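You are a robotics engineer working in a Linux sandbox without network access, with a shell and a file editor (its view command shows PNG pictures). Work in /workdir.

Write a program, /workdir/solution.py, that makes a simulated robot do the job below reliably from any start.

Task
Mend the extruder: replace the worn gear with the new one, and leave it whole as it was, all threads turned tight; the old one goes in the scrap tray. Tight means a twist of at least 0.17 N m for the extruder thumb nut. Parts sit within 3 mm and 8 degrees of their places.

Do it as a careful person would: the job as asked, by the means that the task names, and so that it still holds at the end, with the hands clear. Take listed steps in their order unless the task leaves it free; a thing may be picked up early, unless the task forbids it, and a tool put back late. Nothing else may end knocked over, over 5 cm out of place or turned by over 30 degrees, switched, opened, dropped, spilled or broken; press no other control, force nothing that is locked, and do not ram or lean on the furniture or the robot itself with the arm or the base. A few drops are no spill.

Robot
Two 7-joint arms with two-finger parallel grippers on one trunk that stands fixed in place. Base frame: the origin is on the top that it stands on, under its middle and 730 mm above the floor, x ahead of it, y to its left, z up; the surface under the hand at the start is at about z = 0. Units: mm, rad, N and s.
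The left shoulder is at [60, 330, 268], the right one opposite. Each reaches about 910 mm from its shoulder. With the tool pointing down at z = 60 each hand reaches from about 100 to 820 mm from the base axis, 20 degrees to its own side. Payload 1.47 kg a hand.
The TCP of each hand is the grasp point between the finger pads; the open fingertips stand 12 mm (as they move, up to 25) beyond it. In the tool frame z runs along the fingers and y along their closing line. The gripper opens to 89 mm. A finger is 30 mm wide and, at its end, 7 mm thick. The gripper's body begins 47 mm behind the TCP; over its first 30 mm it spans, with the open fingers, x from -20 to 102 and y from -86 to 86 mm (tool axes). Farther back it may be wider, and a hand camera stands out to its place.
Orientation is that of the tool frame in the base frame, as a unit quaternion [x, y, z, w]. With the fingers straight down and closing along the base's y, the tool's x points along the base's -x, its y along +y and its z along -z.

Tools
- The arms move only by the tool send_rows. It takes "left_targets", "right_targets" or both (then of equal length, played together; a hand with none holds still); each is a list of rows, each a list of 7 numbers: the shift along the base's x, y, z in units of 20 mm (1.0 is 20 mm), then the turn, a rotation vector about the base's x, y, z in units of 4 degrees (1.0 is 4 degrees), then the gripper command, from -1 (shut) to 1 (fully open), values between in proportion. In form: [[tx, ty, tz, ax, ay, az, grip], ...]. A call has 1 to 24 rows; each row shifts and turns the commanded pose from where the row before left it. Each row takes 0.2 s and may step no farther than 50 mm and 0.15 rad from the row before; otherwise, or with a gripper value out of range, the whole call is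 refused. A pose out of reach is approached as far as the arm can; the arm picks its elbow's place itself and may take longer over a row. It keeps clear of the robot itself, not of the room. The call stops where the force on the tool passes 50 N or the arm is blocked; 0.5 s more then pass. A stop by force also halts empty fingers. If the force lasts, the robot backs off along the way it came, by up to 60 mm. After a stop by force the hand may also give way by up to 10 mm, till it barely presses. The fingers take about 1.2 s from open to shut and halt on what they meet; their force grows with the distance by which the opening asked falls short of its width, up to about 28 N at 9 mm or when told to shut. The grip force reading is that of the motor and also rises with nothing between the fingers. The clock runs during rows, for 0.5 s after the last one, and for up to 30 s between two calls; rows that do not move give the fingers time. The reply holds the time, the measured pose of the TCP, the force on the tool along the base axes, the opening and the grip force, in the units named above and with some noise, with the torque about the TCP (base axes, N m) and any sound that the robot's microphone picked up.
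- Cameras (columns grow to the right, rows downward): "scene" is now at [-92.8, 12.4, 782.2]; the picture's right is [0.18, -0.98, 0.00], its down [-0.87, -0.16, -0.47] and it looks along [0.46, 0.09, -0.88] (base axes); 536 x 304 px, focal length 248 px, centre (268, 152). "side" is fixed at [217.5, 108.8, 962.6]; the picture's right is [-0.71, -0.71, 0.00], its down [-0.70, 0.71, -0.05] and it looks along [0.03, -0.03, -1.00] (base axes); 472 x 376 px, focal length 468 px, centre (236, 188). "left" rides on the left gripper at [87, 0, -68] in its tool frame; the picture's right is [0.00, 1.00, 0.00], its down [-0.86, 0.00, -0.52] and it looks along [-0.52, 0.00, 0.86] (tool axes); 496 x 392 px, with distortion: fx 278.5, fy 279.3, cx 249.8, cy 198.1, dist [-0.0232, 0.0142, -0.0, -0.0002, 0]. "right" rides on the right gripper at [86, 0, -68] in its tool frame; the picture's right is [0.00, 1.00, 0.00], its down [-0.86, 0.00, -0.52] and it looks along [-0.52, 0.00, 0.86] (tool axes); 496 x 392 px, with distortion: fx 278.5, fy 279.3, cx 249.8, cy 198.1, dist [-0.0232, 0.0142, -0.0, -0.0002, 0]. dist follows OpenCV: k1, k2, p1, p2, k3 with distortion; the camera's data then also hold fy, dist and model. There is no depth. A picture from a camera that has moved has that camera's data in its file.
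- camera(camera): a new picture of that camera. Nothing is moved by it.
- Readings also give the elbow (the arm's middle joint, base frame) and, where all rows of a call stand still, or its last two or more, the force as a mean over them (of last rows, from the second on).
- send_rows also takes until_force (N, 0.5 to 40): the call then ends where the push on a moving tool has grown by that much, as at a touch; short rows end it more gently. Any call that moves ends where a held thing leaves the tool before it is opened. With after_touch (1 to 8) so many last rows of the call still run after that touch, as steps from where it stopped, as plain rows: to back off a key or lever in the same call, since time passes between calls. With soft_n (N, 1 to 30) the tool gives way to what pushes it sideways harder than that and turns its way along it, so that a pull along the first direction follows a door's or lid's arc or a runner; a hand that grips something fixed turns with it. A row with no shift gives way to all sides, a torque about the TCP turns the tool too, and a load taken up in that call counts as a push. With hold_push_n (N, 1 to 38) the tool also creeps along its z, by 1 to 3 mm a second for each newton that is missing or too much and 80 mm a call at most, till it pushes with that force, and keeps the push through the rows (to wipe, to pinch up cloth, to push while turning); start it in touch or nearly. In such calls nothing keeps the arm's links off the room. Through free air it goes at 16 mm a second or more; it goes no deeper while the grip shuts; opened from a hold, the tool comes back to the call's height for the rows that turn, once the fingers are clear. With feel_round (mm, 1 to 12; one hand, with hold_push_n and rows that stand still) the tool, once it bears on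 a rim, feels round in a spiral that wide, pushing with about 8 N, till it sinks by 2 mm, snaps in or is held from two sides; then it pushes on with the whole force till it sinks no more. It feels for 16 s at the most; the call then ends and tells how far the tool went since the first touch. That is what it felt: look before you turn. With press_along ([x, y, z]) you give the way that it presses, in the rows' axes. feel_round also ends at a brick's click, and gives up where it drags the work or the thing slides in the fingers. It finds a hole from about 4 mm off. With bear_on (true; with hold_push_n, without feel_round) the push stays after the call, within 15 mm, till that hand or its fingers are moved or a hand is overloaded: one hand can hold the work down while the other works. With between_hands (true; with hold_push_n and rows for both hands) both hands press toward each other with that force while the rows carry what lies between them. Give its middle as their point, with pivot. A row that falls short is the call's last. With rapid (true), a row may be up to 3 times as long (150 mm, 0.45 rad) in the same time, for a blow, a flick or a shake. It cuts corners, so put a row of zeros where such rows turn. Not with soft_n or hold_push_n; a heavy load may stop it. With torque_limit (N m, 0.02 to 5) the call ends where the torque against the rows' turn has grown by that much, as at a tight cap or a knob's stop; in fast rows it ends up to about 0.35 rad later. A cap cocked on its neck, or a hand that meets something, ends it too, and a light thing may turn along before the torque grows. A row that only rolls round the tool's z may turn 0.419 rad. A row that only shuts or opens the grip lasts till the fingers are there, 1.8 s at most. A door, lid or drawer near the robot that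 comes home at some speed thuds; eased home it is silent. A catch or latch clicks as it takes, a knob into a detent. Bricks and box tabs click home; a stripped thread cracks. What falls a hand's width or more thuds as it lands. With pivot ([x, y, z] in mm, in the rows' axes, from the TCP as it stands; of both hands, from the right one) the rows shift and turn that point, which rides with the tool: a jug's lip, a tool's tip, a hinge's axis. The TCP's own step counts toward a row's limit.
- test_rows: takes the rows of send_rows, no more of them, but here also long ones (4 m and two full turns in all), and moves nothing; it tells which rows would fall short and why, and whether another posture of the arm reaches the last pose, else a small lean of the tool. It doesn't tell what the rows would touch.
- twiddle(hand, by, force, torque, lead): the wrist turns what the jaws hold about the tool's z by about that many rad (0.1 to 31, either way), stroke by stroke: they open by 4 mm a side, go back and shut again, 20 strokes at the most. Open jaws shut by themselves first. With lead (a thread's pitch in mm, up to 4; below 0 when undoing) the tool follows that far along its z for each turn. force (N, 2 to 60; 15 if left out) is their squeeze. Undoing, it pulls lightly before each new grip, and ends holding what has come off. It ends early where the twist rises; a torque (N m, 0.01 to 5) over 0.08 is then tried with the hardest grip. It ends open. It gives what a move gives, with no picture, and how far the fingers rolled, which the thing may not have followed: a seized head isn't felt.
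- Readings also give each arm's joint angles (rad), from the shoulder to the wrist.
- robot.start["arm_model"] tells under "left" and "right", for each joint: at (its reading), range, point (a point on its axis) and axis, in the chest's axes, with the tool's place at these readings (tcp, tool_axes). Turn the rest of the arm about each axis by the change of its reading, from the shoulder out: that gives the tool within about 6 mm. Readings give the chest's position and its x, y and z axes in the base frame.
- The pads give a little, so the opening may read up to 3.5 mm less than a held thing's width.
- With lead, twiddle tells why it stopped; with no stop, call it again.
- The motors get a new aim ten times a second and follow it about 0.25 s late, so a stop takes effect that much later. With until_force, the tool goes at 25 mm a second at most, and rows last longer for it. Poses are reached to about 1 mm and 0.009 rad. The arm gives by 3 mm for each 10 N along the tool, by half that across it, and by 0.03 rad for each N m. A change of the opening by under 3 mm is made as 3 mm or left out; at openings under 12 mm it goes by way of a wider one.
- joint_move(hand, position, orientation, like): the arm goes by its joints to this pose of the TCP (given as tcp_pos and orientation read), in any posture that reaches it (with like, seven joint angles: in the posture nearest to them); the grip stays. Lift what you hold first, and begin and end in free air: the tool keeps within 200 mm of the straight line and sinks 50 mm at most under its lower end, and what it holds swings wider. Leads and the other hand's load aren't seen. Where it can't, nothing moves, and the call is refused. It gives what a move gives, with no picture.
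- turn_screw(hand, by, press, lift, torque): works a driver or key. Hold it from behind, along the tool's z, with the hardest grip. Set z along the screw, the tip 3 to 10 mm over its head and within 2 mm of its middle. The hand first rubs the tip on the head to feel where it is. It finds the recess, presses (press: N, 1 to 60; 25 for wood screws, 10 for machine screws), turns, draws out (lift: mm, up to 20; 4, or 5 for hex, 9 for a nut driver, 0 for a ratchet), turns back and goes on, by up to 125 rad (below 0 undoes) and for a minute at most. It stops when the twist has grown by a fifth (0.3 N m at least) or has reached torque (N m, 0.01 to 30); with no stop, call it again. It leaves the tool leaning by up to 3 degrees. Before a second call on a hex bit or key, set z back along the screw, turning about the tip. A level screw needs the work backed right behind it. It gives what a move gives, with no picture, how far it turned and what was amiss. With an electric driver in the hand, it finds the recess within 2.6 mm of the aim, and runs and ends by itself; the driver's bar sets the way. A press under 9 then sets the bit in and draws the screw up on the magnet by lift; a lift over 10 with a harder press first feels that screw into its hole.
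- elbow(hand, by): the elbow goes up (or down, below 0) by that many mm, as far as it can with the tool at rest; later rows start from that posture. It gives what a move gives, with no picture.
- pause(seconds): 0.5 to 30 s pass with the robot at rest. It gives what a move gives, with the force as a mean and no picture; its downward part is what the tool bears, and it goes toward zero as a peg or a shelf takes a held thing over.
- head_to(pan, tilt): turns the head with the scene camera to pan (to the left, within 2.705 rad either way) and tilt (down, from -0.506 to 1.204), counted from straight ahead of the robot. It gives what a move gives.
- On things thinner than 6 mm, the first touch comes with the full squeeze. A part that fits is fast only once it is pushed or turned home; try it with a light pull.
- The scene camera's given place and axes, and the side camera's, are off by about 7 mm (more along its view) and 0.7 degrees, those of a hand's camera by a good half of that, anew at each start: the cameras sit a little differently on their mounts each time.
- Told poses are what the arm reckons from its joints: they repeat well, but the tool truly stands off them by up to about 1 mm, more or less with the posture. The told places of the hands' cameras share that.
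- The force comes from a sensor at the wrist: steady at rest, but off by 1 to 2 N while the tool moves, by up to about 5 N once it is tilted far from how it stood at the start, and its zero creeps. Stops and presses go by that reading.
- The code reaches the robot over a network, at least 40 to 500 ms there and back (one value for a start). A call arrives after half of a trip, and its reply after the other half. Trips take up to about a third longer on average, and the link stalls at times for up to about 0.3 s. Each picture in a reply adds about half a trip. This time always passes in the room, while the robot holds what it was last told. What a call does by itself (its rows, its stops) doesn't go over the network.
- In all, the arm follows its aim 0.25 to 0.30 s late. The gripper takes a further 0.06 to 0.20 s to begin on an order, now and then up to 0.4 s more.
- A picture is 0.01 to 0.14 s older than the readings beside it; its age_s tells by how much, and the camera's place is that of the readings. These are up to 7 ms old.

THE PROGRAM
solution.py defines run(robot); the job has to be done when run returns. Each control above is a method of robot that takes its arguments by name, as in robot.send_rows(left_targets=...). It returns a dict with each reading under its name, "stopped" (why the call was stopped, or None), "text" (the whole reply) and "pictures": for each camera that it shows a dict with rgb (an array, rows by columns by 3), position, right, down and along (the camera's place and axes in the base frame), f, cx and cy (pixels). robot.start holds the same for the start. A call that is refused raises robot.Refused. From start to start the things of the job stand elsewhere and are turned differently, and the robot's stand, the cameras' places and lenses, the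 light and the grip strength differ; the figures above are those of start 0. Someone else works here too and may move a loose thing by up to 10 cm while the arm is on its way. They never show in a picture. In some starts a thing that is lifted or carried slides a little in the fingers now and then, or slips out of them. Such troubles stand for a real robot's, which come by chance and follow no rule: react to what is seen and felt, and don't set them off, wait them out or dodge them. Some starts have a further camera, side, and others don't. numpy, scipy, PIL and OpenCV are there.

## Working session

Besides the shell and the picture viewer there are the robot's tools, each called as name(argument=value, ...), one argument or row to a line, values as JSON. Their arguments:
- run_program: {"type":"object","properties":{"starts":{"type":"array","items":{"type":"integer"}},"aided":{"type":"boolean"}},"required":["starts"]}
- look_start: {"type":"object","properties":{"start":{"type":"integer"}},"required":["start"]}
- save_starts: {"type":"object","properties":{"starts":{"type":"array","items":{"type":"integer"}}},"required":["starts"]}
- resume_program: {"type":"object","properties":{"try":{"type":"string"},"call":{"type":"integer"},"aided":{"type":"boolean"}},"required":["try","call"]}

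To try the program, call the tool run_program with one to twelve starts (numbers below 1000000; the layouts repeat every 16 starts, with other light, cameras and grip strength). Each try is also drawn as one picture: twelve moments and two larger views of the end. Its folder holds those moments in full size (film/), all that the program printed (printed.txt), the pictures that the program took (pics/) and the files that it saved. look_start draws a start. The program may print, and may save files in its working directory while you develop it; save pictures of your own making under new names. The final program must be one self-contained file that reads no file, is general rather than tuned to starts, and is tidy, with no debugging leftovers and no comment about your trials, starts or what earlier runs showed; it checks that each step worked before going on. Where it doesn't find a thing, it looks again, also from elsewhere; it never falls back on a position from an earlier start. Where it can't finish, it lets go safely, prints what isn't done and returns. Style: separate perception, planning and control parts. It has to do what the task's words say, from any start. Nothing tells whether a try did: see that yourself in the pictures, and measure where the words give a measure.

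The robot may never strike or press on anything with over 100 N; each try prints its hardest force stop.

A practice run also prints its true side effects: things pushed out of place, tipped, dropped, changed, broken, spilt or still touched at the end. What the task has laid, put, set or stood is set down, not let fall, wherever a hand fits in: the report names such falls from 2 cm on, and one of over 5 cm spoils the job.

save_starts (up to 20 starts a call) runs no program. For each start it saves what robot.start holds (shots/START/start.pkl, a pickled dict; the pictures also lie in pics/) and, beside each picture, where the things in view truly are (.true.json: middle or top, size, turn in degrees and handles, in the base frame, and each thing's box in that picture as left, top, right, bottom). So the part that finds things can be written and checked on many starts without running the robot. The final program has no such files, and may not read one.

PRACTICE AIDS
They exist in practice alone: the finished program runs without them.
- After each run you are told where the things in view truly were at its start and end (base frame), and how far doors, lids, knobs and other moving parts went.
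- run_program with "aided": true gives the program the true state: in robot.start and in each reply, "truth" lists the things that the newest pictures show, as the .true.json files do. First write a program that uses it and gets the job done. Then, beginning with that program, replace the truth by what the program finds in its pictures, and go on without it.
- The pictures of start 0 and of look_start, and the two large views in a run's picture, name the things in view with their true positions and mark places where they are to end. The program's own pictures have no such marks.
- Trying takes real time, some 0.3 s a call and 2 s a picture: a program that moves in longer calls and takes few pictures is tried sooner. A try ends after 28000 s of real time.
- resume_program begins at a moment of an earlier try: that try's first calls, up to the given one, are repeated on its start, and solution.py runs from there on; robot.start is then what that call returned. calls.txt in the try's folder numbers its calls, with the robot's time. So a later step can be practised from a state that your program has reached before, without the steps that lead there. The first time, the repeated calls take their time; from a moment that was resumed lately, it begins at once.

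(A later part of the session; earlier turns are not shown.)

View /workdir/m.png

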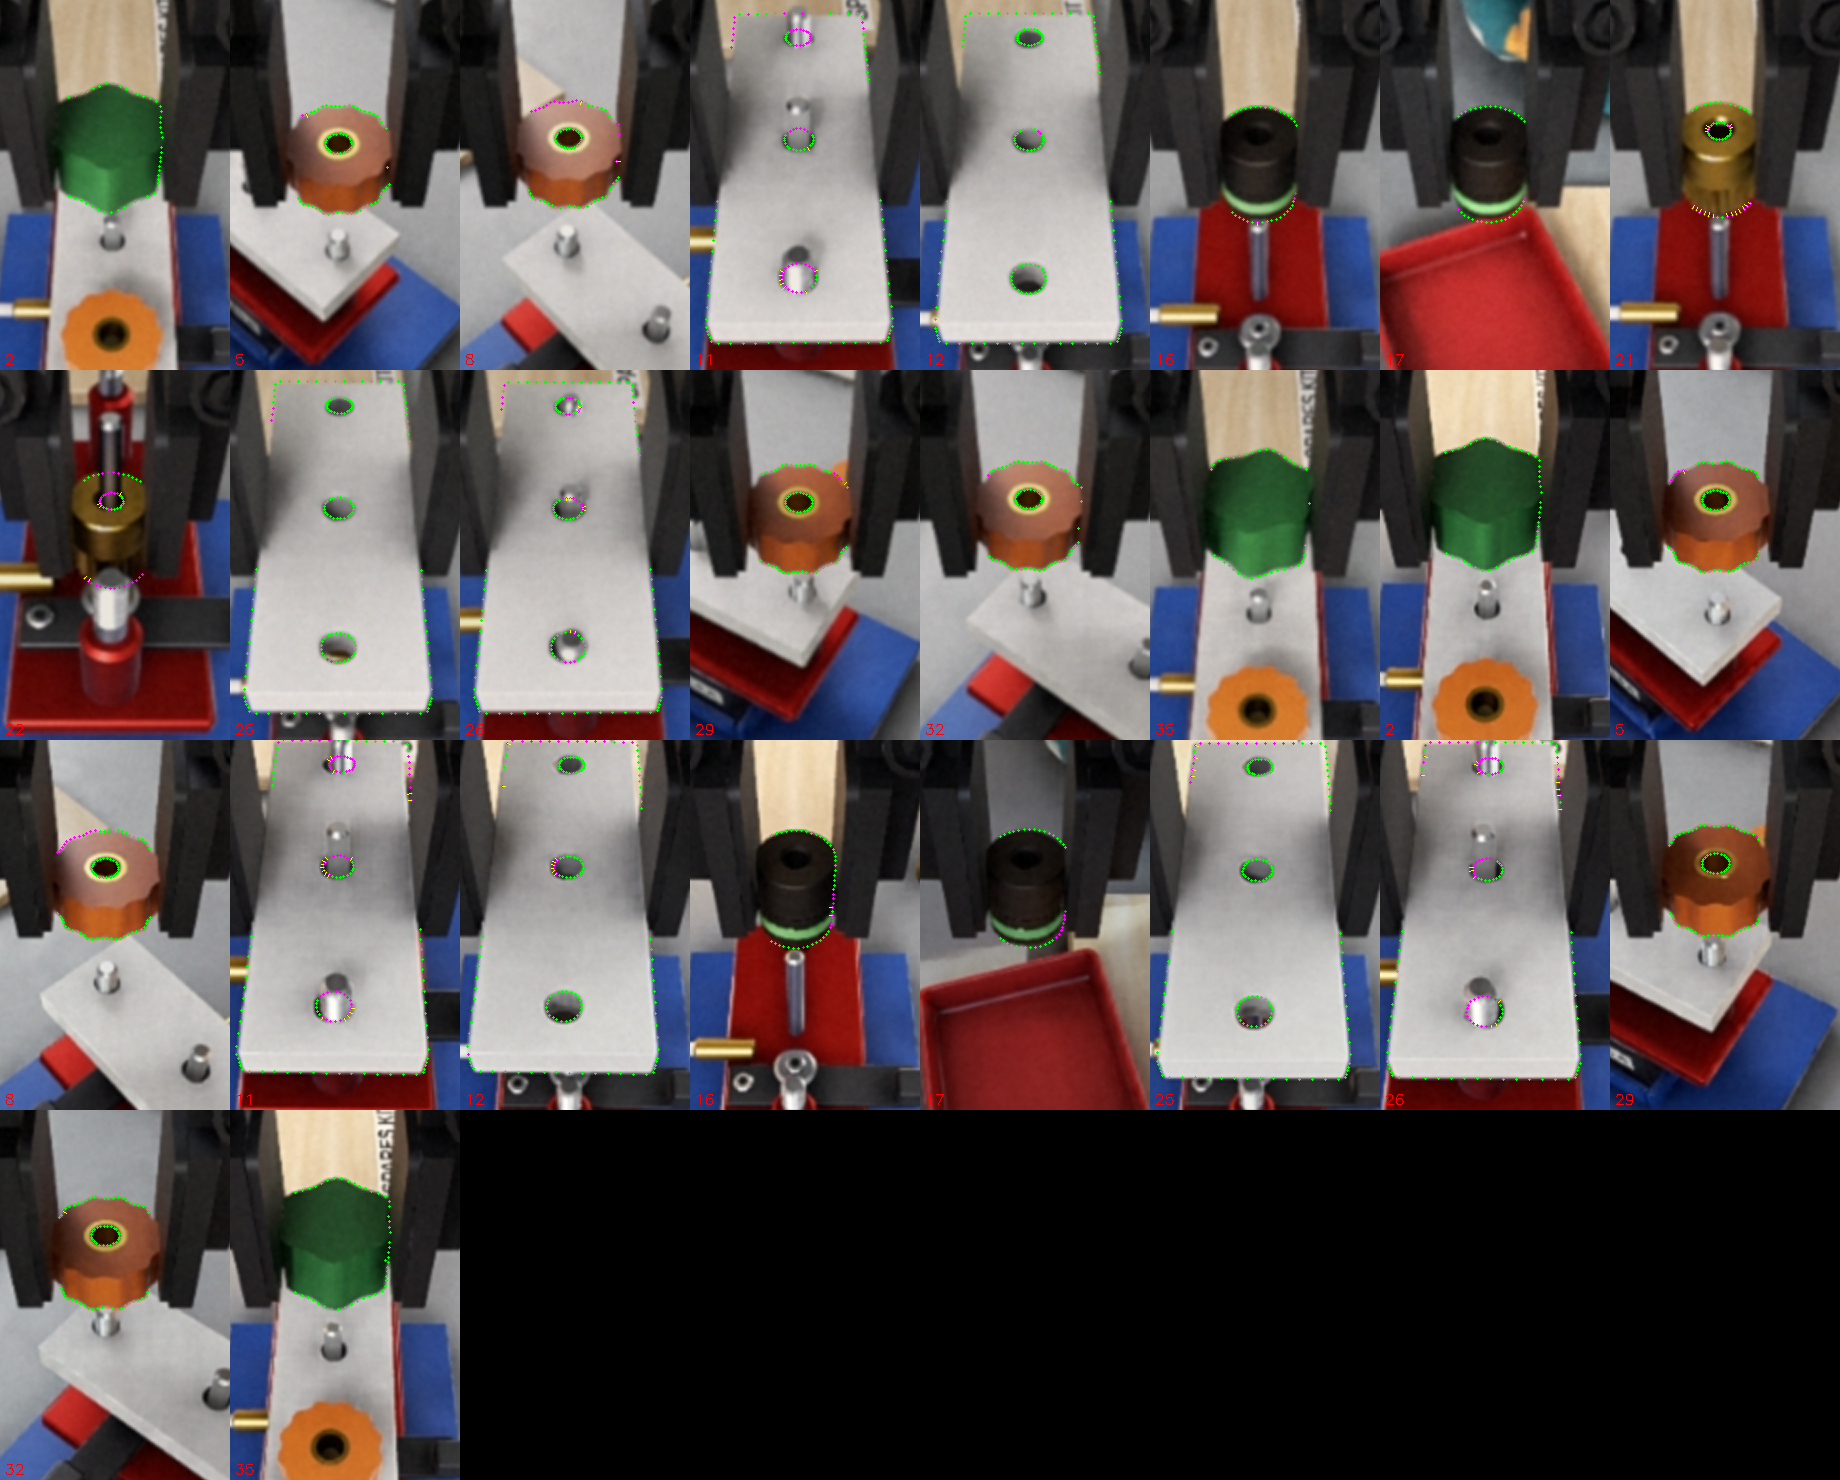

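```bash
cd /workdir; ls; wc -l src/*; cat src/a_head.py src/b_geometry.py
```

```text
dev
m.png
m0.png
m1.png
m2.png
pics
runs
shots
solution.py
src
start0
   14 src/a_head.py
  233 src/b_geometry.py
  260 src/c_vision.py
  247 src/d_scene.py
  754 total
"""Replaces the extruder's worn gear with the new one.

The right hand takes off the spinner, the thumb nuts and the cover, puts the worn gear in the scrap
tray, fits the new gear and builds the extruder up again. The left hand holds the extruder down if
the spinner sits too fast. Lengths are in mm, forces in N, angles in degrees unless said otherwise.
"""
import re
from dataclasses import dataclass
from functools import lru_cache

import cv2
import numpy as np
from scipy.spatial.transform import Rotation

# ======================================================================================
# Geometry: poses, and the shapes of the things and of the hand
# ======================================================================================

UP = np.array([0., 0., 1.])


def heading(angle):
    return np.array([np.cos(np.radians(angle)), np.sin(np.radians(angle)), 0.])


def bearing(vector):
    return float(np.degrees(np.arctan2(vector[1], vector[0])))


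def wrap(angle, period=360.):
    return (angle + period / 2) % period - period / 2


def turn(axis, angle):
    return Rotation.from_rotvec(np.radians(angle) * np.asarray(axis, float)).as_matrix()


def unit(vectors):
    return vectors / np.maximum(np.linalg.norm(vectors, axis=-1, keepdims=True), 1e-9)


def apart(a, b):
    """Distance between two points as seen from above."""
    return float(np.hypot(a[0] - b[0], a[1] - b[1]))


class Pose:
    """A place and three axes (the columns of a rotation matrix)."""

    def __init__(self, place=(0., 0., 0.), axes=None):
        self.place = np.array(place, float)
        self.axes = np.eye(3) if axes is None else np.array(axes, float)

    def __matmul__(self, other):
        return Pose(self.outer(other.place), self.axes @ other.axes)

    def inverse(self):
        return Pose(-self.place @ self.axes, self.axes.T)

    def outer(self, points):
        return np.asarray(points, float) @ self.axes.T + self.place

    def inner(self, points):
        return (np.asarray(points, float) - self.place) @ self.axes

    def shifted(self, by):
        return Pose(self.place + by, self.axes)

    def raised(self, by):
        return self.shifted(by * UP)

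    def at_height(self, z):
        return self.raised(z - self.place[2])

    def spun(self, angle):
        """Turned about its own z."""
        return Pose(self.place, self.axes @ turn(UP, angle))

    def nudged(self, step):
        """Shifted by step[:3] and turned by step[3:], both in its own axes."""
        return self @ Pose(step[:3], Rotation.from_rotvec(step[3:], degrees=True).as_matrix())

    @property
    def yaw(self):
        return bearing(self.axes[:, 0])

    @property
    def tilt(self):
        return float(np.degrees(np.arccos(np.clip(self.axes[2, 2], -1., 1.))))


def upright(place, yaw=0.):
    return Pose(place, turn(UP, yaw))


def rectangle(length, width):
    corners = np.array([[1, -1], [1, 1], [-1, 1], [-1, -1], [1, -1]]) * [length / 2, width / 2]
    sides = [np.linspace(a, b, int(np.linalg.norm(b - a) / 2.5) + 1, endpoint=False)
             for a, b in zip(corners, corners[1:])]
    return np.vstack(sides)


def circle(radius, lobes=0, depth=0., count=48):
    angles = np.linspace(0., 2 * np.pi, count, endpoint=False)
    radii = radius - depth * np.abs(np.sin(lobes * angles / 2)) ** 1.2
    return radii[:, None] * np.c_[np.cos(angles), np.sin(angles)]


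class Prism:
    """An outline drawn out along z. With a colour, its contour is looked for in pictures."""

    def __init__(self, outline, bottom, top, colour=None, at=(0., 0.)):
        self.outline = outline + at
        self.bottom, self.top, self.colour = bottom, top, colour
        along = unit(np.roll(self.outline, -1, 0) - self.outline)
        self.middles = (np.roll(self.outline, -1, 0) + self.outline) / 2
        self.tangents = np.c_[along, np.zeros(len(along))]
        self.normals = np.cross(self.tangents, UP)
        hull = cv2.approxPolyDP(cv2.convexHull(self.outline.astype(np.float32)), 0.25, True)[:, 0]
        sides = unit(np.cross(np.c_[np.roll(hull, -1, 0) - hull, np.zeros(len(hull))], UP))
        self.corners = np.array([[x, y, z] for x, y in hull for z in (bottom, top)])
        self.planes = np.vstack([sides, UP, -UP])
        self.offsets = np.r_[(sides[:, :2] * hull).sum(1), top, -bottom]

    def distance(self, points):
        """How far the points lie outside; a little too low off the edges."""
        return (points @ self.planes.T - self.offsets).max(-1)

    def hides(self, points, eye, margin):
        """Which of the points have the prism, grown by the margin, between them and the eye."""
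        outside = points @ self.planes.T - self.offsets - margin
        change = (eye - points) @ self.planes.T
        crossing = -outside / np.where(np.abs(change) < 1e-9, 1e-9, change)
        enters = np.where(change < 0, crossing, 0.).max(1).clip(0., None)
        leaves = np.where(change >= 0, crossing, 1.).min(1).clip(None, 1.)
        return enters < leaves

    def contour(self, eye):
        """Points, tangents and outward directions of the contour that the eye sees."""
        facing = ((eye[:2] - self.middles) * self.normals[:, :2]).sum(1) > 0
        points, tangents, outward = [], [], []
        for z, normal in ((self.top, UP), (self.bottom, -UP)):
            rim = facing != ((eye[2] - z) * normal[2] > 0)
            points.append(np.c_[self.middles[rim], np.full(rim.sum(), z)])
            tangents.append(self.tangents[rim])
            outward.append(unit(self.normals[rim] + normal))
        heights = np.arange(self.bottom + 1., self.top - 0.5, 1.5)
        ahead, sight = self.outline.mean(0) - eye[:2], self.outline - eye[:2]
        angles = np.arctan2(sight @ [-ahead[1], ahead[0]], sight @ ahead)
        if np.ptp(angles) < 2.:
            for i, side in ((angles.argmax(), 1.), (angles.argmin(), -1.)):
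                points.append(np.c_[np.tile(self.outline[i], (len(heights), 1)), heights])
                tangents.append(np.tile(UP, (len(heights), 1)))
                outward.append(np.tile(side * unit(np.cross(UP, [*sight[i], 0.])), (len(heights), 1)))
        points, tangents, outward = map(np.vstack, (points, tangents, outward))
        clear = ~self.hides(points + 1.6 * outward, eye, -0.2)
        return points[clear], tangents[clear], outward[clear]


class Hole:
    """The mouth of a bore in a face that looks up (side 1) or down (side -1)."""
    colour = 'dark'

    def __init__(self, radius, z, side=1, at=(0., 0.)):
        self.ring = Prism(circle(radius, count=24), z, z, at=at)
        self.z, self.side = z, side

    def hides(self, points, eye, margin):
        return np.zeros(len(points), bool)

    def contour(self, eye):
        points = np.c_[self.ring.middles, np.full(len(self.ring.middles), self.z)]
        open_to_view = unit(eye - points)[:, 2] * self.side > 0.35
        return points[open_to_view], self.ring.tangents[open_to_view], self.ring.normals[open_to_view]


@dataclass(frozen=True, eq=False)
class Shape:
    """A loose thing about its middle; it looks the same again after a turn by period about its z."""
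    colour: str
    length: float
    width: float
    height: float
    period: float
    pieces: list


STUDS = (36., -36.)
SPINNER = Shape('green', 25., 25., 15., 60., [Prism(circle(13., 6, 1.8), -7.5, 7.5, 'green'), Hole(2.6, -7.5, -1)])
NUT = Shape('orange', 25., 25., 13., 30.,
            [Prism(circle(12.5, 12, 0.9, 72), -3.6, 6.4, 'orange'), Hole(3., 6.4), Hole(3., -6.5, -1)])
COVER = Shape('white', 92., 34., 8., 180., [Prism(rectangle(92., 34.2), -4., 4., 'white')]
              + [Hole(3.3, 4., at=(x, 0.)) for x in (0., *STUDS)])
NEW_GEAR = Shape('brass', 18., 18., 20., 0.,
                 [Prism(circle(9.), -10., 10., 'brass'), Hole(2.6, 10.), Hole(2.6, -10., -1)])
WORN_GEAR = Shape('dark', 18., 18., 20., 0., [Prism(circle(9.), -10., 10., 'dark')])
TRAY = Shape('red', 100., 80., 22., 180., [Prism(rectangle(100., 80.), -11., 11., 'red')])
TRAY_FLOOR = -7.
TRAY_WALLS = [Prism(rectangle(100., 80.), -11., TRAY_FLOOR),
              *[Prism(rectangle(100., 3.), -11., 11., at=(0., y)) for y in (38.5, -38.5)],
              *[Prism(rectangle(3., 80.), -11., 11., at=(x, 0.)) for x in (48.5, -48.5)]]

BASE = Prism(rectangle(130.2, 100.2), 11., 12., 'blue')
LEVER_KNOB = np.array([-17., -39., 76.])
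EXTRUDER = [BASE,
            Prism(rectangle(90.5, 44.4), 53.7, 57.7, 'red'),
            Prism(rectangle(52., 52.), 12., 24.),
            Prism(rectangle(43., 43.), 24., 54.),
            Prism(rectangle(14., 68.), 58., 64., at=(-17., -14.)),
            Prism(rectangle(12., 16.), 58., 76., at=LEVER_KNOB[:2]),
            Prism(rectangle(6., 30.), 61., 68., at=(-7., 28.)),
            *[Prism(circle(3.), 58., 99., at=(x, 0.)) for x in (0., *STUDS)],
            *[Prism(circle(5.5), 58., 80., at=(x, 0.)) for x in STUDS]]


def mounted(pieces, pose=None):
    return [(piece, pose or Pose()) for piece in pieces]


def tip_reach(opening):
    """How far the fingertips stand beyond the TCP."""
    return float(np.interp(opening, (0., 18., 25., 34., 45., 60., 89.), (24.6, 25.3, 25.3, 24.7, 23.5, 21., 12.3)))


def hand_pose(place, yaw, lean=0.):
    """Fingers down, camera opposite to the heading yaw; leaning towards that heading lifts the camera."""
    return Pose(place, turn(UP, yaw) @ turn((0., 1., 0.), 180. + lean))


def hand_yaw(tool):
    return bearing(tool.axes[:, 1]) - 90.


@lru_cache
def finger_pieces(opening):
    """Both fingers with their links, in the tool's axes."""
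    tip = tip_reach(opening)
    steps = ((7.5, -18., 0.), (13., -45., -17.), (27., -60., -41.), (45., -75., -55.))
    return [Prism(rectangle(29., thickness), tip + back, tip + front, at=(0., side * (opening + thickness) / 2))
            for side in (1., -1.) for thickness, back, front in steps]


@lru_cache
def hand_pieces(opening):
    body = Prism(rectangle(44., min(opening + 100., 172.)), -77., -47.)
    camera = Prism(rectangle(104., 60.), -100., -47., at=(52., 0.))
    return [*finger_pieces(opening), body, camera, Prism(circle(50.), -260., -77.)]
```

```bash
cd /workdir; cat src/c_vision.py
```

```text
# ======================================================================================
# Perception: pictures, and the fitting of shapes to them
# ======================================================================================

CELL = 2.
GRID = np.stack(np.broadcast_arrays(np.arange(20., 680., CELL)[:, None], np.arange(-420., 520., CELL), 0.), -1)
COLOUR_LEVEL = {'blue': 0.16, 'green': 0.14, 'red': 0.3, 'orange': 0.3, 'brass': 0.42}
PATCH_LEVELS = {'blue': (0.14, 0.22), 'green': (0.12, 0.2), 'red': (0.27, 0.42), 'orange': (0.42, 0.56),
                'brass': (0.4, 0.58), 'white': (2.55, 2.75), 'dark': (-2.4, -2.2)}


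def ramp(values, low, high):
    return np.clip((values - low) / (high - low), 0., 1.)


def balanced(rgb):
    """The picture, smoothed a little, with its greys made neutral and of a fixed brightness."""
    image = cv2.GaussianBlur(rgb.astype(np.float32), (0, 0), 0.6)
    pixels = image[::4, ::4].reshape(-1, 3)
    high, low = pixels.max(1), pixels.min(1)
    greys = pixels[(high - low < 0.2 * high) & (high > 70) & (high < 245)]
    if len(greys) < 100:
        return image
    cast = np.median(greys / greys.mean(1, keepdims=True), 0)
    return (image / cast * 160. / np.clip(np.median(greys), 110., 200.)).astype(np.float32)


def colour_score(image, colour):
    """How much each pixel is of that colour, from 0 to about 1."""
    r, g, b = np.moveaxis(image, -1, 0)
    if colour == 'blue':
        return ((b - np.maximum(r, g)) / (b + 20.)).clip(0.)
    if colour == 'green':
        return ((g - np.maximum(r, b)) / (g + 20.)).clip(0.)
    if colour == 'white':
        return np.log(np.minimum(np.minimum(r, g), b) + 20.) / 2
    if colour == 'dark':
        return -np.log(np.maximum(np.maximum(r, g), b) + 20.) / 2
    strength = ((r - b) / (r + 15.)).clip(0.)
    hue = (g - b) / np.maximum(r - b, 1.)
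    if colour == 'red':
        return strength * ramp(hue, 0.22, 0.12)
    if colour == 'orange':
        return strength * ramp(hue, 0.12, 0.24) * ramp(hue, 0.58, 0.48)
    return strength * ramp(hue, 0.44, 0.54) * ramp(hue, 1.1, 0.9)


class View:
    """One picture with its camera; for a hand's camera also the tool's pose and opening."""

    def __init__(self, picture, tool=None, opening=0., correction=None):
        self.image = balanced(picture['rgb'])
        axes = Rotation.from_matrix(np.array([picture[key] for key in ('right', 'down', 'along')]).T)
        self.told = Pose(picture['position'], axes.as_matrix())
        self.camera = self.told @ (correction or Pose())
        self.focal = np.array([picture['f'], picture.get('fy', picture['f'])], float)
        self.centre = np.array([picture['cx'], picture['cy']], float)
        self.radial = np.array(picture.get('dist', (0., 0.))[:2], float)
        self.tool, self.opening = tool, round(opening * 2) / 2
        self.scores = {}

    def score(self, colour):
        if colour not in self.scores:
            self.scores[colour] = colour_score(self.image, colour).astype(np.float32)
        return self.scores[colour]

    def bulge(self, flat):
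        square = np.minimum((flat ** 2).sum(-1, keepdims=True), 2.)
        return 1. + self.radial[0] * square + self.radial[1] * square ** 2

    def project(self, points, camera=None):
        local = (camera or self.camera).inner(points)
        flat = local[..., :2] / np.maximum(local[..., 2:], 1.)
        return flat * self.bulge(flat) * self.focal + self.centre

    def on_level(self, pixels, z):
        """Where the rays through these pixels meet the height z."""
        seen = (np.asarray(pixels, float) - self.centre) / self.focal
        flat = seen / self.bulge(seen / self.bulge(seen))
        rays = np.concatenate([flat, np.ones_like(flat[..., :1])], -1) @ self.camera.axes.T
        return self.camera.place + rays * (z - self.camera.place[2]) / np.minimum(rays[..., 2:], -0.02)

    def shows(self, points, border=3.):
        """Which of the points lie in the picture and not behind a finger."""
        pixels = self.project(points)
        shown = ((pixels > border) & (pixels < np.array(self.image.shape[1::-1]) - 1 - border)).all(-1)
        if self.tool is not None:
            local, eye = self.tool.inner(points), self.tool.inner(self.camera.place)
            for piece in finger_pieces(self.opening):
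                shown &= ~piece.hides(local, eye, 1.)
        return shown

    def sample(self, plane, pixels):
        pixels = np.asarray(pixels, np.float32)
        return cv2.remap(plane, pixels[..., 0], pixels[..., 1], cv2.INTER_LINEAR, borderMode=cv2.BORDER_REPLICATE)

    def plan(self, plane, z, solids=()):
        """A picture plane redrawn on the grid at height z, and the cells that no finger or solid hides."""
        clear = np.ones(self.image.shape[:2], np.uint8)
        fingers = [] if self.tool is None else mounted(finger_pieces(self.opening), self.tool)
        for piece, pose in [*fingers, *solids]:
            corners = pose.outer(piece.corners)
            if self.camera.inner(corners)[:, 2].min() > 5.:
                cv2.fillConvexPoly(clear, cv2.convexHull(self.project(corners).astype(np.int32)), 0)
        clear = cv2.erode(clear, np.ones((7, 7), np.uint8), borderValue=0)
        pixels = self.project(GRID + z * UP)
        return self.sample(plane, pixels), self.sample(clear, pixels) > 0


def find_edges(view, colour, pixels, normals, reach):
    """Along each normal, the offset in pixels at which the colour ends; nan where it doesn't."""
    steps = np.arange(-reach - 2., reach + 2.01, 0.5)
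    line = pixels[:, None] + normals[:, None] * steps[:, None]
    score, rgb = view.sample(view.score(colour), line), view.sample(view.image, line)
    inside, drop = score[:, :-8], score[:, :-8] - score[:, 8:]
    slope = np.linalg.norm(rgb[:, 5:-3] - rgb[:, 3:-5], axis=2)
    if colour in COLOUR_LEVEL:
        plausible = (inside > COLOUR_LEVEL[colour]) & (drop > 0.25 * inside)
    else:
        plausible = drop > (0.02 if colour == 'white' else 0.12)
    strength = np.sqrt(slope * drop.clip(0.)) * plausible * np.exp(-0.5 * (steps[4:-4] / reach) ** 2)
    rows, best = np.arange(len(pixels)), strength.argmax(1)
    middle = best.clip(1, strength.shape[1] - 2)
    before, peak, after = (strength[rows, middle + k] for k in (-1, 0, 1))
    fine = 0.25 * (before - after) / np.minimum(before - 2 * peak + after, -1e-9)
    return np.where((peak > 0) & (best == middle), steps[4:-4][middle] + fine.clip(-0.25, 0.25), np.nan)


@dataclass
class Edges:
    """Points of a model's contour in one view, and where the picture has them."""
    view: View
    points: np.ndarray
    normals: np.ndarray
    found: np.ndarray
    colours: np.ndarray

    def misses(self, pose, camera=None):
        return ((self.view.project(pose.outer(self.points), camera) - self.found) * self.normals).sum(1)


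def trace(view, model, pose, reach, others=()):
    """Looks for the visible contour of a model, a list of (piece, pose), near where it should be."""
    eye = view.camera.place
    scene = [(piece, pose @ mount) for piece, mount in model] + list(others)
    gathered = [(np.zeros((0, 3)), np.zeros((0, 2)), np.zeros((0, 2)), np.zeros(0, str))]
    for piece, placed in scene[:len(model)]:
        if piece.colour is None:
            continue
        points, tangents, outward = piece.contour(placed.inner(eye))
        points, tangents, outward = placed.outer(points), tangents @ placed.axes.T, outward @ placed.axes.T
        clear = view.shows(points + 0.7 * outward, reach + 3.)
        for other, where in scene:
            if (other, where) != (piece, placed) and clear.any():
                touching = isinstance(piece, Hole) and np.allclose(where.place, placed.place)
                clear &= ~other.hides(where.inner(points), where.inner(eye), -0.3 if touching else 0.8)
        if not clear.any():
            continue
        points, tangents, outward = points[clear], tangents[clear], outward[clear]
        pixels = view.project(points)
        normals = unit(view.project(points + 0.1 * tangents) - pixels)[:, ::-1] * [1., -1.]
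        normals *= np.sign(((view.project(points + 0.1 * outward) - pixels) * normals).sum(1, keepdims=True) + 1e-9)
        offsets = find_edges(view, piece.colour, pixels, normals, reach)
        gathered.append((pose.inner(points), normals, pixels + normals * offsets[:, None],
                         np.full(len(points), piece.colour)))
    return Edges(view, *map(np.concatenate, zip(*gathered)))


@dataclass
class Fit:
    pose: Pose
    support: float
    count: int
    correction: Pose = None

    @property
    def good(self):
        return self.count >= 12 and self.support >= 0.6

    @property
    def merit(self):
        return self.count * (2 * self.support - 1)


def fit(views, model, pose, freedom, reaches=(6., 3., 2.), others=(), camera_freedom=(0.,) * 6):
    """Moves the model until its contour lies on the pictures' edges.

    freedom is how far the pose may be off, along and about its own axes; camera_freedom is the same
    for the camera on its mount. The support is the share of the contour that the pictures bear out.
    """
    spread = np.array([*freedom, *camera_freedom], float)
    free = spread > 0
    start, mount = pose, views[0].told.inverse() @ views[0].camera
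    correction, values = mount, np.zeros(free.sum())

    def unpack(values):
        step = np.zeros(12)
        step[free] = values * spread[free]
        return start.nudged(step[:6]), mount.nudged(step[6:])

    def misses(edges, pose, correction):
        return np.concatenate([e.misses(pose, e.view.told @ correction) for e in edges])

    def cost(values, edges, weights):
        return np.r_[weights * np.nan_to_num(misses(edges, *unpack(values))), 2. * values]

    for reach in reaches:
        edges = [trace(view, model, pose, reach, others) for view in views]
        for _ in range(3 if free.any() else 0):
            weights = np.nan_to_num(1. / np.hypot(1., misses(edges, pose, correction) / (0.25 * reach)))
            here = cost(values, edges, weights)
            slopes = np.array([cost(values + d, edges, weights) - here for d in 0.01 * np.eye(len(values))]) / 0.01
            values = values - np.linalg.solve(slopes @ slopes.T, slopes @ here)
            pose, correction = unpack(values)
        for view in views:
            view.camera = view.told @ correction
    off = np.abs(misses(edges, pose, correction))
    return Fit(pose, float((off < 1.2).sum() / max(len(off), 1)), len(off), correction)


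def scan(view, colour, z, length, width, allowed=True, solids=(), most=3):
    """The places at height z that look most like a patch of that colour and size, best first."""
    low, high = PATCH_LEVELS[colour]
    plan, seen = view.plan(ramp(view.score(colour), low, high), z, solids)
    plan = np.where(seen, plan, np.median(plan[seen]) if seen.any() else 0.).astype(np.float32)
    rim = 0.15 * width + 6.
    size = int((np.hypot(length, width) / 2 + rim) / CELL) + 2
    steps = np.arange(-size, size + 1) * CELL
    offsets = np.stack(np.broadcast_arrays(steps[:, None], steps, 0.), -1)
    yaws = np.arange(0., 180., 6.) if length > width else [0.]
    scores = []
    for yaw in yaws:
        beyond = (np.abs(offsets @ turn(UP, yaw))[..., :2] - [length / 2, width / 2]).max(-1)
        inside, around = beyond < 0, (beyond >= 0) & (beyond < rim)
        scores.append(cv2.filter2D(plan, -1, (inside / inside.sum() - around / around.sum()).astype(np.float32)))
    best, which = np.max(scores, 0) * allowed, np.argmax(scores, 0)
    found = []
    while len(found) < most and best.max() > 0.17:
        cell = np.unravel_index(best.argmax(), best.shape)
        found.append(upright(GRID[cell] + z * UP, yaws[which[cell]]))
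        best[np.linalg.norm(GRID - GRID[cell], axis=-1) < 0.9 * width] = 0.
    return found


def teeth_side(views, pose):
    """Which half of a gear shows the stripes of its teeth: 1 for +z, -1 for -z, 0 if unclear."""
    angles = np.radians(np.arange(-50., 50.1))
    window = np.cos(1.8 * angles) ** 2
    waves = np.exp(1j * np.array([[20.], [22.], [24.]]) * angles) * window / window.sum()
    energy = {1: 1e-6, -1: 1e-6}
    for view in views:
        around = angles + np.radians(bearing(pose.inner(view.camera.place)))
        for side in energy:
            heights = side * np.arange(2., 7.6, 0.5)[:, None]
            band = pose.outer(np.stack(np.broadcast_arrays(8.6 * np.cos(around), 8.6 * np.sin(around), heights), -1))
            if view.shows(band.reshape(-1, 3)).mean() < 0.98:
                return 0
            light = np.log(view.sample(view.image, view.project(band)).sum(-1) + 30.).mean(0)
            energy[side] += (np.abs(waves @ (light - np.polyval(np.polyfit(angles, light, 2), angles))) ** 2).mean()
    return int(energy[1] > 5 * energy[-1]) - int(energy[-1] > 5 * energy[1])
```

```bash
cd /workdir; cat src/d_scene.py
```

```text
# ======================================================================================
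# Perception: what is where
# ======================================================================================

BOARD_TOP = 9.


def disc(radius):
    size = 2 * int(radius / CELL) + 1
    return cv2.getStructuringElement(cv2.MORPH_ELLIPSE, (size, size))


def opened(mask, radius):
    return cv2.morphologyEx(mask.astype(np.uint8), cv2.MORPH_OPEN, disc(radius)) > 0


def closed(mask, radius):
    return cv2.morphologyEx(mask.astype(np.uint8), cv2.MORPH_CLOSE, disc(radius)) > 0


def patches(mask, least_area):
    _, labels, stats, _ = cv2.connectedComponentsWithStats(mask.astype(np.uint8))
    return mask & (stats[labels, cv2.CC_STAT_AREA] * CELL ** 2 >= least_area)


def signed_distance(mask):
    """For each cell, how far it lies outside the mask."""
    outside, inside = (cv2.distanceTransform(m.astype(np.uint8), cv2.DIST_L2, 5) for m in (~mask, mask))
    return np.minimum(outside, 200.) * CELL - np.minimum(inside, 200.) * CELL


class Ground:
    """A map of the table top: bare, covered by a wooden board, or cluttered by something else."""

    def __init__(self):
        self.seen, self.bare, self.wood = (np.zeros(GRID.shape[:2], bool) for _ in range(3))

    def add(self, view, solids):
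        high, low = view.image.max(-1), view.image.min(-1)
        r, g, b = np.moveaxis(view.image, -1, 0)
        light = np.log(high + 30.)
        rough = np.abs(cv2.GaussianBlur(light, (0, 0), 1.) - cv2.GaussianBlur(light, (0, 0), 2.5))
        hue = (g - b) / np.maximum(r - b, 1.)
        warm = r - b > np.interp(r, (190., 235.), (0.15, 0.06)) * (r + 15.)
        brown = warm & (r - b < 0.5 * r) & (hue > 0.3) & (hue < 0.9) & (r > 90.)
        grey = (high - low < 0.16 * (high + 15.)) & (high > 60.) & (rough < 0.022) & ~brown
        bare, seen = view.plan(grey.astype(np.uint8), 0., solids)
        wood, wood_seen = view.plan(brown.astype(np.uint8), BOARD_TOP, solids)
        near = np.linalg.norm((GRID - view.camera.place)[..., :2], axis=-1) < 1.5 * view.camera.place[2]
        self.seen |= seen & near
        self.bare |= patches(opened((bare > 0) & seen & near, 12.), 9000.)
        self.wood |= patches(opened((wood > 0) & wood_seen & near, 6.), 1500.)
        self.to_wood = signed_distance(closed(self.wood, 16.))
        self.to_clutter = signed_distance(patches(opened(self.seen & ~closed(self.bare | self.wood, 20.), 10.), 4000.))
        self.to_covered = signed_distance(~self.bare | self.wood)

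    @staticmethod
    def at(plane, points):
        cells = np.round((np.asarray(points)[..., :2] - GRID[0, 0, :2]) / CELL).astype(int)
        return plane[cells[..., 0].clip(0, plane.shape[0] - 1), cells[..., 1].clip(0, plane.shape[1] - 1)]


SEATED, HELD, LOOSE = 'seated', 'held', 'loose'
FLIP = Pose(axes=turn((1., 0., 0.), 180.))


@dataclass(eq=False)
class Part:
    """seat is its place on the extruder, and tips the fingertips' height over its middle in a grasp.

    pose is in the tool's frame while it is held, and in the base frame while it lies loose.
    """
    name: str
    shape: Shape
    seat: Pose
    tips: float
    state: str = SEATED
    pose: Pose = None


class Scene:
    """What is known of the things on the table, kept up to date from views."""

    def __init__(self):
        self.extruder = self.tray = None
        self.correction = Pose()
        self.ground = Ground()
        self.spinner = Part('spinner', SPINNER, Pose((0., 0., 97.5)), -4.8)
        self.nuts = [Part(f'thumb nut {i + 1}', NUT, Pose((x, 0., 94.5)), -2.3) for i, x in enumerate(STUDS)]
        self.cover = Part('cover', COVER, Pose((0., 0., 84.)), -2.2)
        self.worn = Part('worn gear', WORN_GEAR, Pose((0., 0., 68.)), 1.)
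        self.new = Part('new gear', NEW_GEAR, Pose((0., 0., 68.)), 1., LOOSE)
        self.parts = [self.spinner, *self.nuts, self.cover, self.worn, self.new]

    def pose_of(self, part, tool=None):
        if part.state == SEATED:
            return self.extruder @ part.seat
        if part.state == HELD:
            return tool @ part.pose if tool is not None else None
        return part.pose

    def solids(self, tool=None, without=()):
        """The bodies of all that is known, as (piece, pose); what is held only if the tool is given."""
        found = [] if self.tray is None or TRAY in without else mounted(TRAY_WALLS, self.tray)
        if self.extruder is not None and EXTRUDER not in without:
            found += mounted(EXTRUDER, self.extruder)
        for part in self.parts:
            if part not in without and (part.state != SEATED or self.extruder is not None):
                pose = self.pose_of(part, tool)
                found += [] if pose is None else [(part.shape.pieces[0], pose)]
        return found

    def fit_extruder(self, view, guess, reaches):
        on_it = [(p.shape.pieces[0], p.seat) for p in self.parts if p.state == SEATED]
        others = [(piece, guess @ seat) for piece, seat in on_it]
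        others += self.solids(view.tool, [EXTRUDER, *[p for p in self.parts if p.state == SEATED]])
        return fit([view], mounted(EXTRUDER), guess, (8., 8., 0., 0., 0., 5.), reaches, others)

    def track_extruder(self, view):
        """Follows small shifts of the extruder; false if it isn't about where it was."""
        found = self.fit_extruder(view, self.extruder, (6., 3., 2.))
        if found.good and found.count >= 40:
            self.extruder = found.pose
        return found.good and found.count >= 40

    def find_extruder(self, view, near, radius):
        """Looks for the blue base, and tells its ends apart by the black lever."""
        for patch in scan(view, 'blue', BASE.top, 130., 100., within(near, radius)):
            guess = patch.at_height(0. if self.extruder is None else self.extruder.place[2])
            knobs = np.array([guess.spun(a).outer(LEVER_KNOB) for a in (0., 180.)])
            darkness = view.sample(view.score('dark'), view.project(knobs[None]))[0]
            found = self.fit_extruder(view, guess.spun(180. * darkness.argmax()), (10., 6., 4., 2.))
            if found.count >= 40 and found.support >= 0.5:
                self.extruder = found.pose
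                return True
        return False

    def calibrate(self, views):
        """Finds the camera's true place on the hand, and the whole extruder, from views all around it."""
        model = mounted(EXTRUDER)
        for part in (self.spinner, *self.nuts, self.cover):
            model += mounted(part.shape.pieces[:2 if part.shape is NUT else 1], part.seat)
        fits = []
        for guess in (self.extruder, self.extruder.spun(180.)):
            fits.append(fit(views, model, guess, (8., 8., 0.5, 0.2, 0.2, 4.), (12., 8., 5., 3., 2., 2.),
                            camera_freedom=(4., 4., 6., 0.5, 0.5, 0.5)))
            knob = fits[-1].pose.outer(LEVER_KNOB)[None, None]
            fits[-1] = np.mean([view.sample(view.score('dark'), view.project(knob)) for view in views]), fits[-1]
        found = max(fits, key=lambda pair: pair[0])[1]
        if found.support >= 0.7:
            self.extruder, self.correction = found.pose, found.correction
        for view in views:
            view.camera = view.told @ self.correction
        return found.support >= 0.7

    def find_tray(self, view, near, radius):
        others = self.solids(view.tool, [TRAY])
        for patch in scan(view, 'red', 24., TRAY.length, TRAY.width, within(near, radius), others):
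            guess = patch.at_height(BOARD_TOP + TRAY.height / 2)
            found = fit([view], mounted(TRAY.pieces), guess, (6., 6., 2., 1., 1., 5.), (10., 6., 4., 3.), others)
            if found.count >= 40 and found.support >= 0.45:
                self.tray = found.pose
                return True
        return False

    def fit_part(self, part, views, guess, freedom, reaches=(6., 3., 2.)):
        """Fits a part near the guess, trying other turns of its lobes if the first doesn't suit."""
        others, best = self.solids(views[0].tool, [part]), None
        others = [(piece, pose) for piece, pose in others if not wraps(piece, pose, guess)]
        lobed = 0. < part.shape.period < 180.
        for spin in np.arange(3 if lobed else 1) * part.shape.period / 3:
            found = fit(views, mounted(part.shape.pieces), guess.spun(spin),
                        (*freedom[:5], 8. if lobed else freedom[5] * bool(part.shape.period)), reaches, others)
            best = found if best is None or found.merit > best.merit else best
            if best.support > 0.9:
                break
        return best

    def check_loose(self, part, view):
        """Follows small shifts of a loose part; false if it isn't about where it was."""
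        freedom = np.abs(part.pose.axes.T @ [[4., 0.], [0., 4.], [0., 0.]]).max(1)
        found = self.fit_part(part, [view], part.pose, (*freedom, *(4. * np.abs(part.pose.axes[2]))))
        if found.good and found.support >= 0.7:
            part.pose = self.teeth_down(part, [view], found.pose)
        return found.good and found.support >= 0.7

    def teeth_down(self, part, views, pose):
        return pose @ FLIP if part.shape is NEW_GEAR and teeth_side(views, pose) > 0 else pose

    def sightings(self, part, view, near, radius, z=12.):
        """Patches of the part's colour that no other known thing accounts for."""
        shape = part.shape
        size = (shape.length, shape.width) if shape is COVER else (shape.width, shape.width)
        others = [(p.shape.pieces[0], self.pose_of(p, view.tool)) for p in self.parts
                  if p is not part and self.pose_of(p, view.tool) is not None]
        if shape.colour in ('dark', 'brass'):
            others += mounted(EXTRUDER[2:7], self.extruder)
        return scan(view, shape.colour, z, *size, within(near, radius), others)

    def identify(self, part, views, near):
        """Finds how a loose part lies near a place, from two views; false if it isn't there."""
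        fits = []
        for patch in self.sightings(part, views[0], near, 45., near[2])[:2]:
            pixel = views[0].project(patch.place)
            twins = [views[1].project(p.place) for p in self.sightings(part, views[1], near, 70., near[2])]
            pairs = [(views[0].on_level(pixel, z), views[1].on_level(twin, z))
                     for twin in twins for z in np.arange(3., 105., 1.5)]
            if not pairs or apart(*(pair := min(pairs, key=lambda pair: apart(*pair)))) > 12.:
                continue
            level = upright((pair[0] + pair[1]) / 2, patch.yaw)
            for axes, freedom in resting_ways(part.shape):
                fits.append(self.fit_part(part, views, level @ Pose(axes=axes), (4., 4., 4., *freedom), (8., 5., 3., 2.)))
        if not fits:
            return False
        best = max(fits, key=lambda found: found.merit)
        if best.support < 0.8:
            leaning = self.fit_part(part, views, best.pose, (4., 4., 4., 15., 15., 15.), (8., 6., 4., 3., 2.))
            best = leaning if leaning.support > best.support + 0.1 else best
        if best.good:
            part.pose = self.teeth_down(part, views, best.pose)
        return best.good

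    def on_seat(self, part, view):
        """How far the part stands over its seat; None if the view doesn't show it there."""
        seat = self.extruder @ part.seat
        found = self.fit_part(part, [view], seat, (0.3, 0.3, 3., 0., 0., 3.))
        return found if found.good else None


def within(place, radius):
    return np.linalg.norm(GRID[..., :2] - np.asarray(place)[:2], axis=-1) < radius


def wraps(piece, pose, part_pose):
    """Whether a piece is a stud or the shaft that passes through the part."""
    return piece.top > 90. and piece.bottom < 60. and piece.distance(pose.inner(part_pose.place)) < 0.


def resting_ways(shape):
    """The ways in which a part can lie on a level top, each with its freedom to turn."""
    ways = [(np.eye(3), (0., 0., 8.))]
    if shape in (NUT, SPINNER):
        ways.append((FLIP.axes, (0., 0., 8.)))
    if shape is not COVER:
        yaws = np.arange(0., 360. if shape in (NUT, SPINNER) else 180., 45.)
        ways += [(turn(UP, yaw) @ turn((0., 1., 0.), 90.), (20., 0., 0.)) for yaw in yaws]
    return ways
```

```bash
cd /workdir; wc -l dev/*.py
```

```text
   14 dev/cal.py
   26 dev/col.py
   34 dev/dv.py
   21 dev/e1.py
   78 dev/e2.py
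   38 dev/e3.py
   86 dev/lib.py
   71 dev/lib2.py
   14 dev/mm.py
   14 dev/mont.py
   14 dev/sm.py
   12 dev/t1.py
   37 dev/t2.py
   11 dev/t3.py
   23 dev/t4.py
   24 dev/t5.py
   15 dev/t6.py
   34 dev/t7.py
  566 total
```

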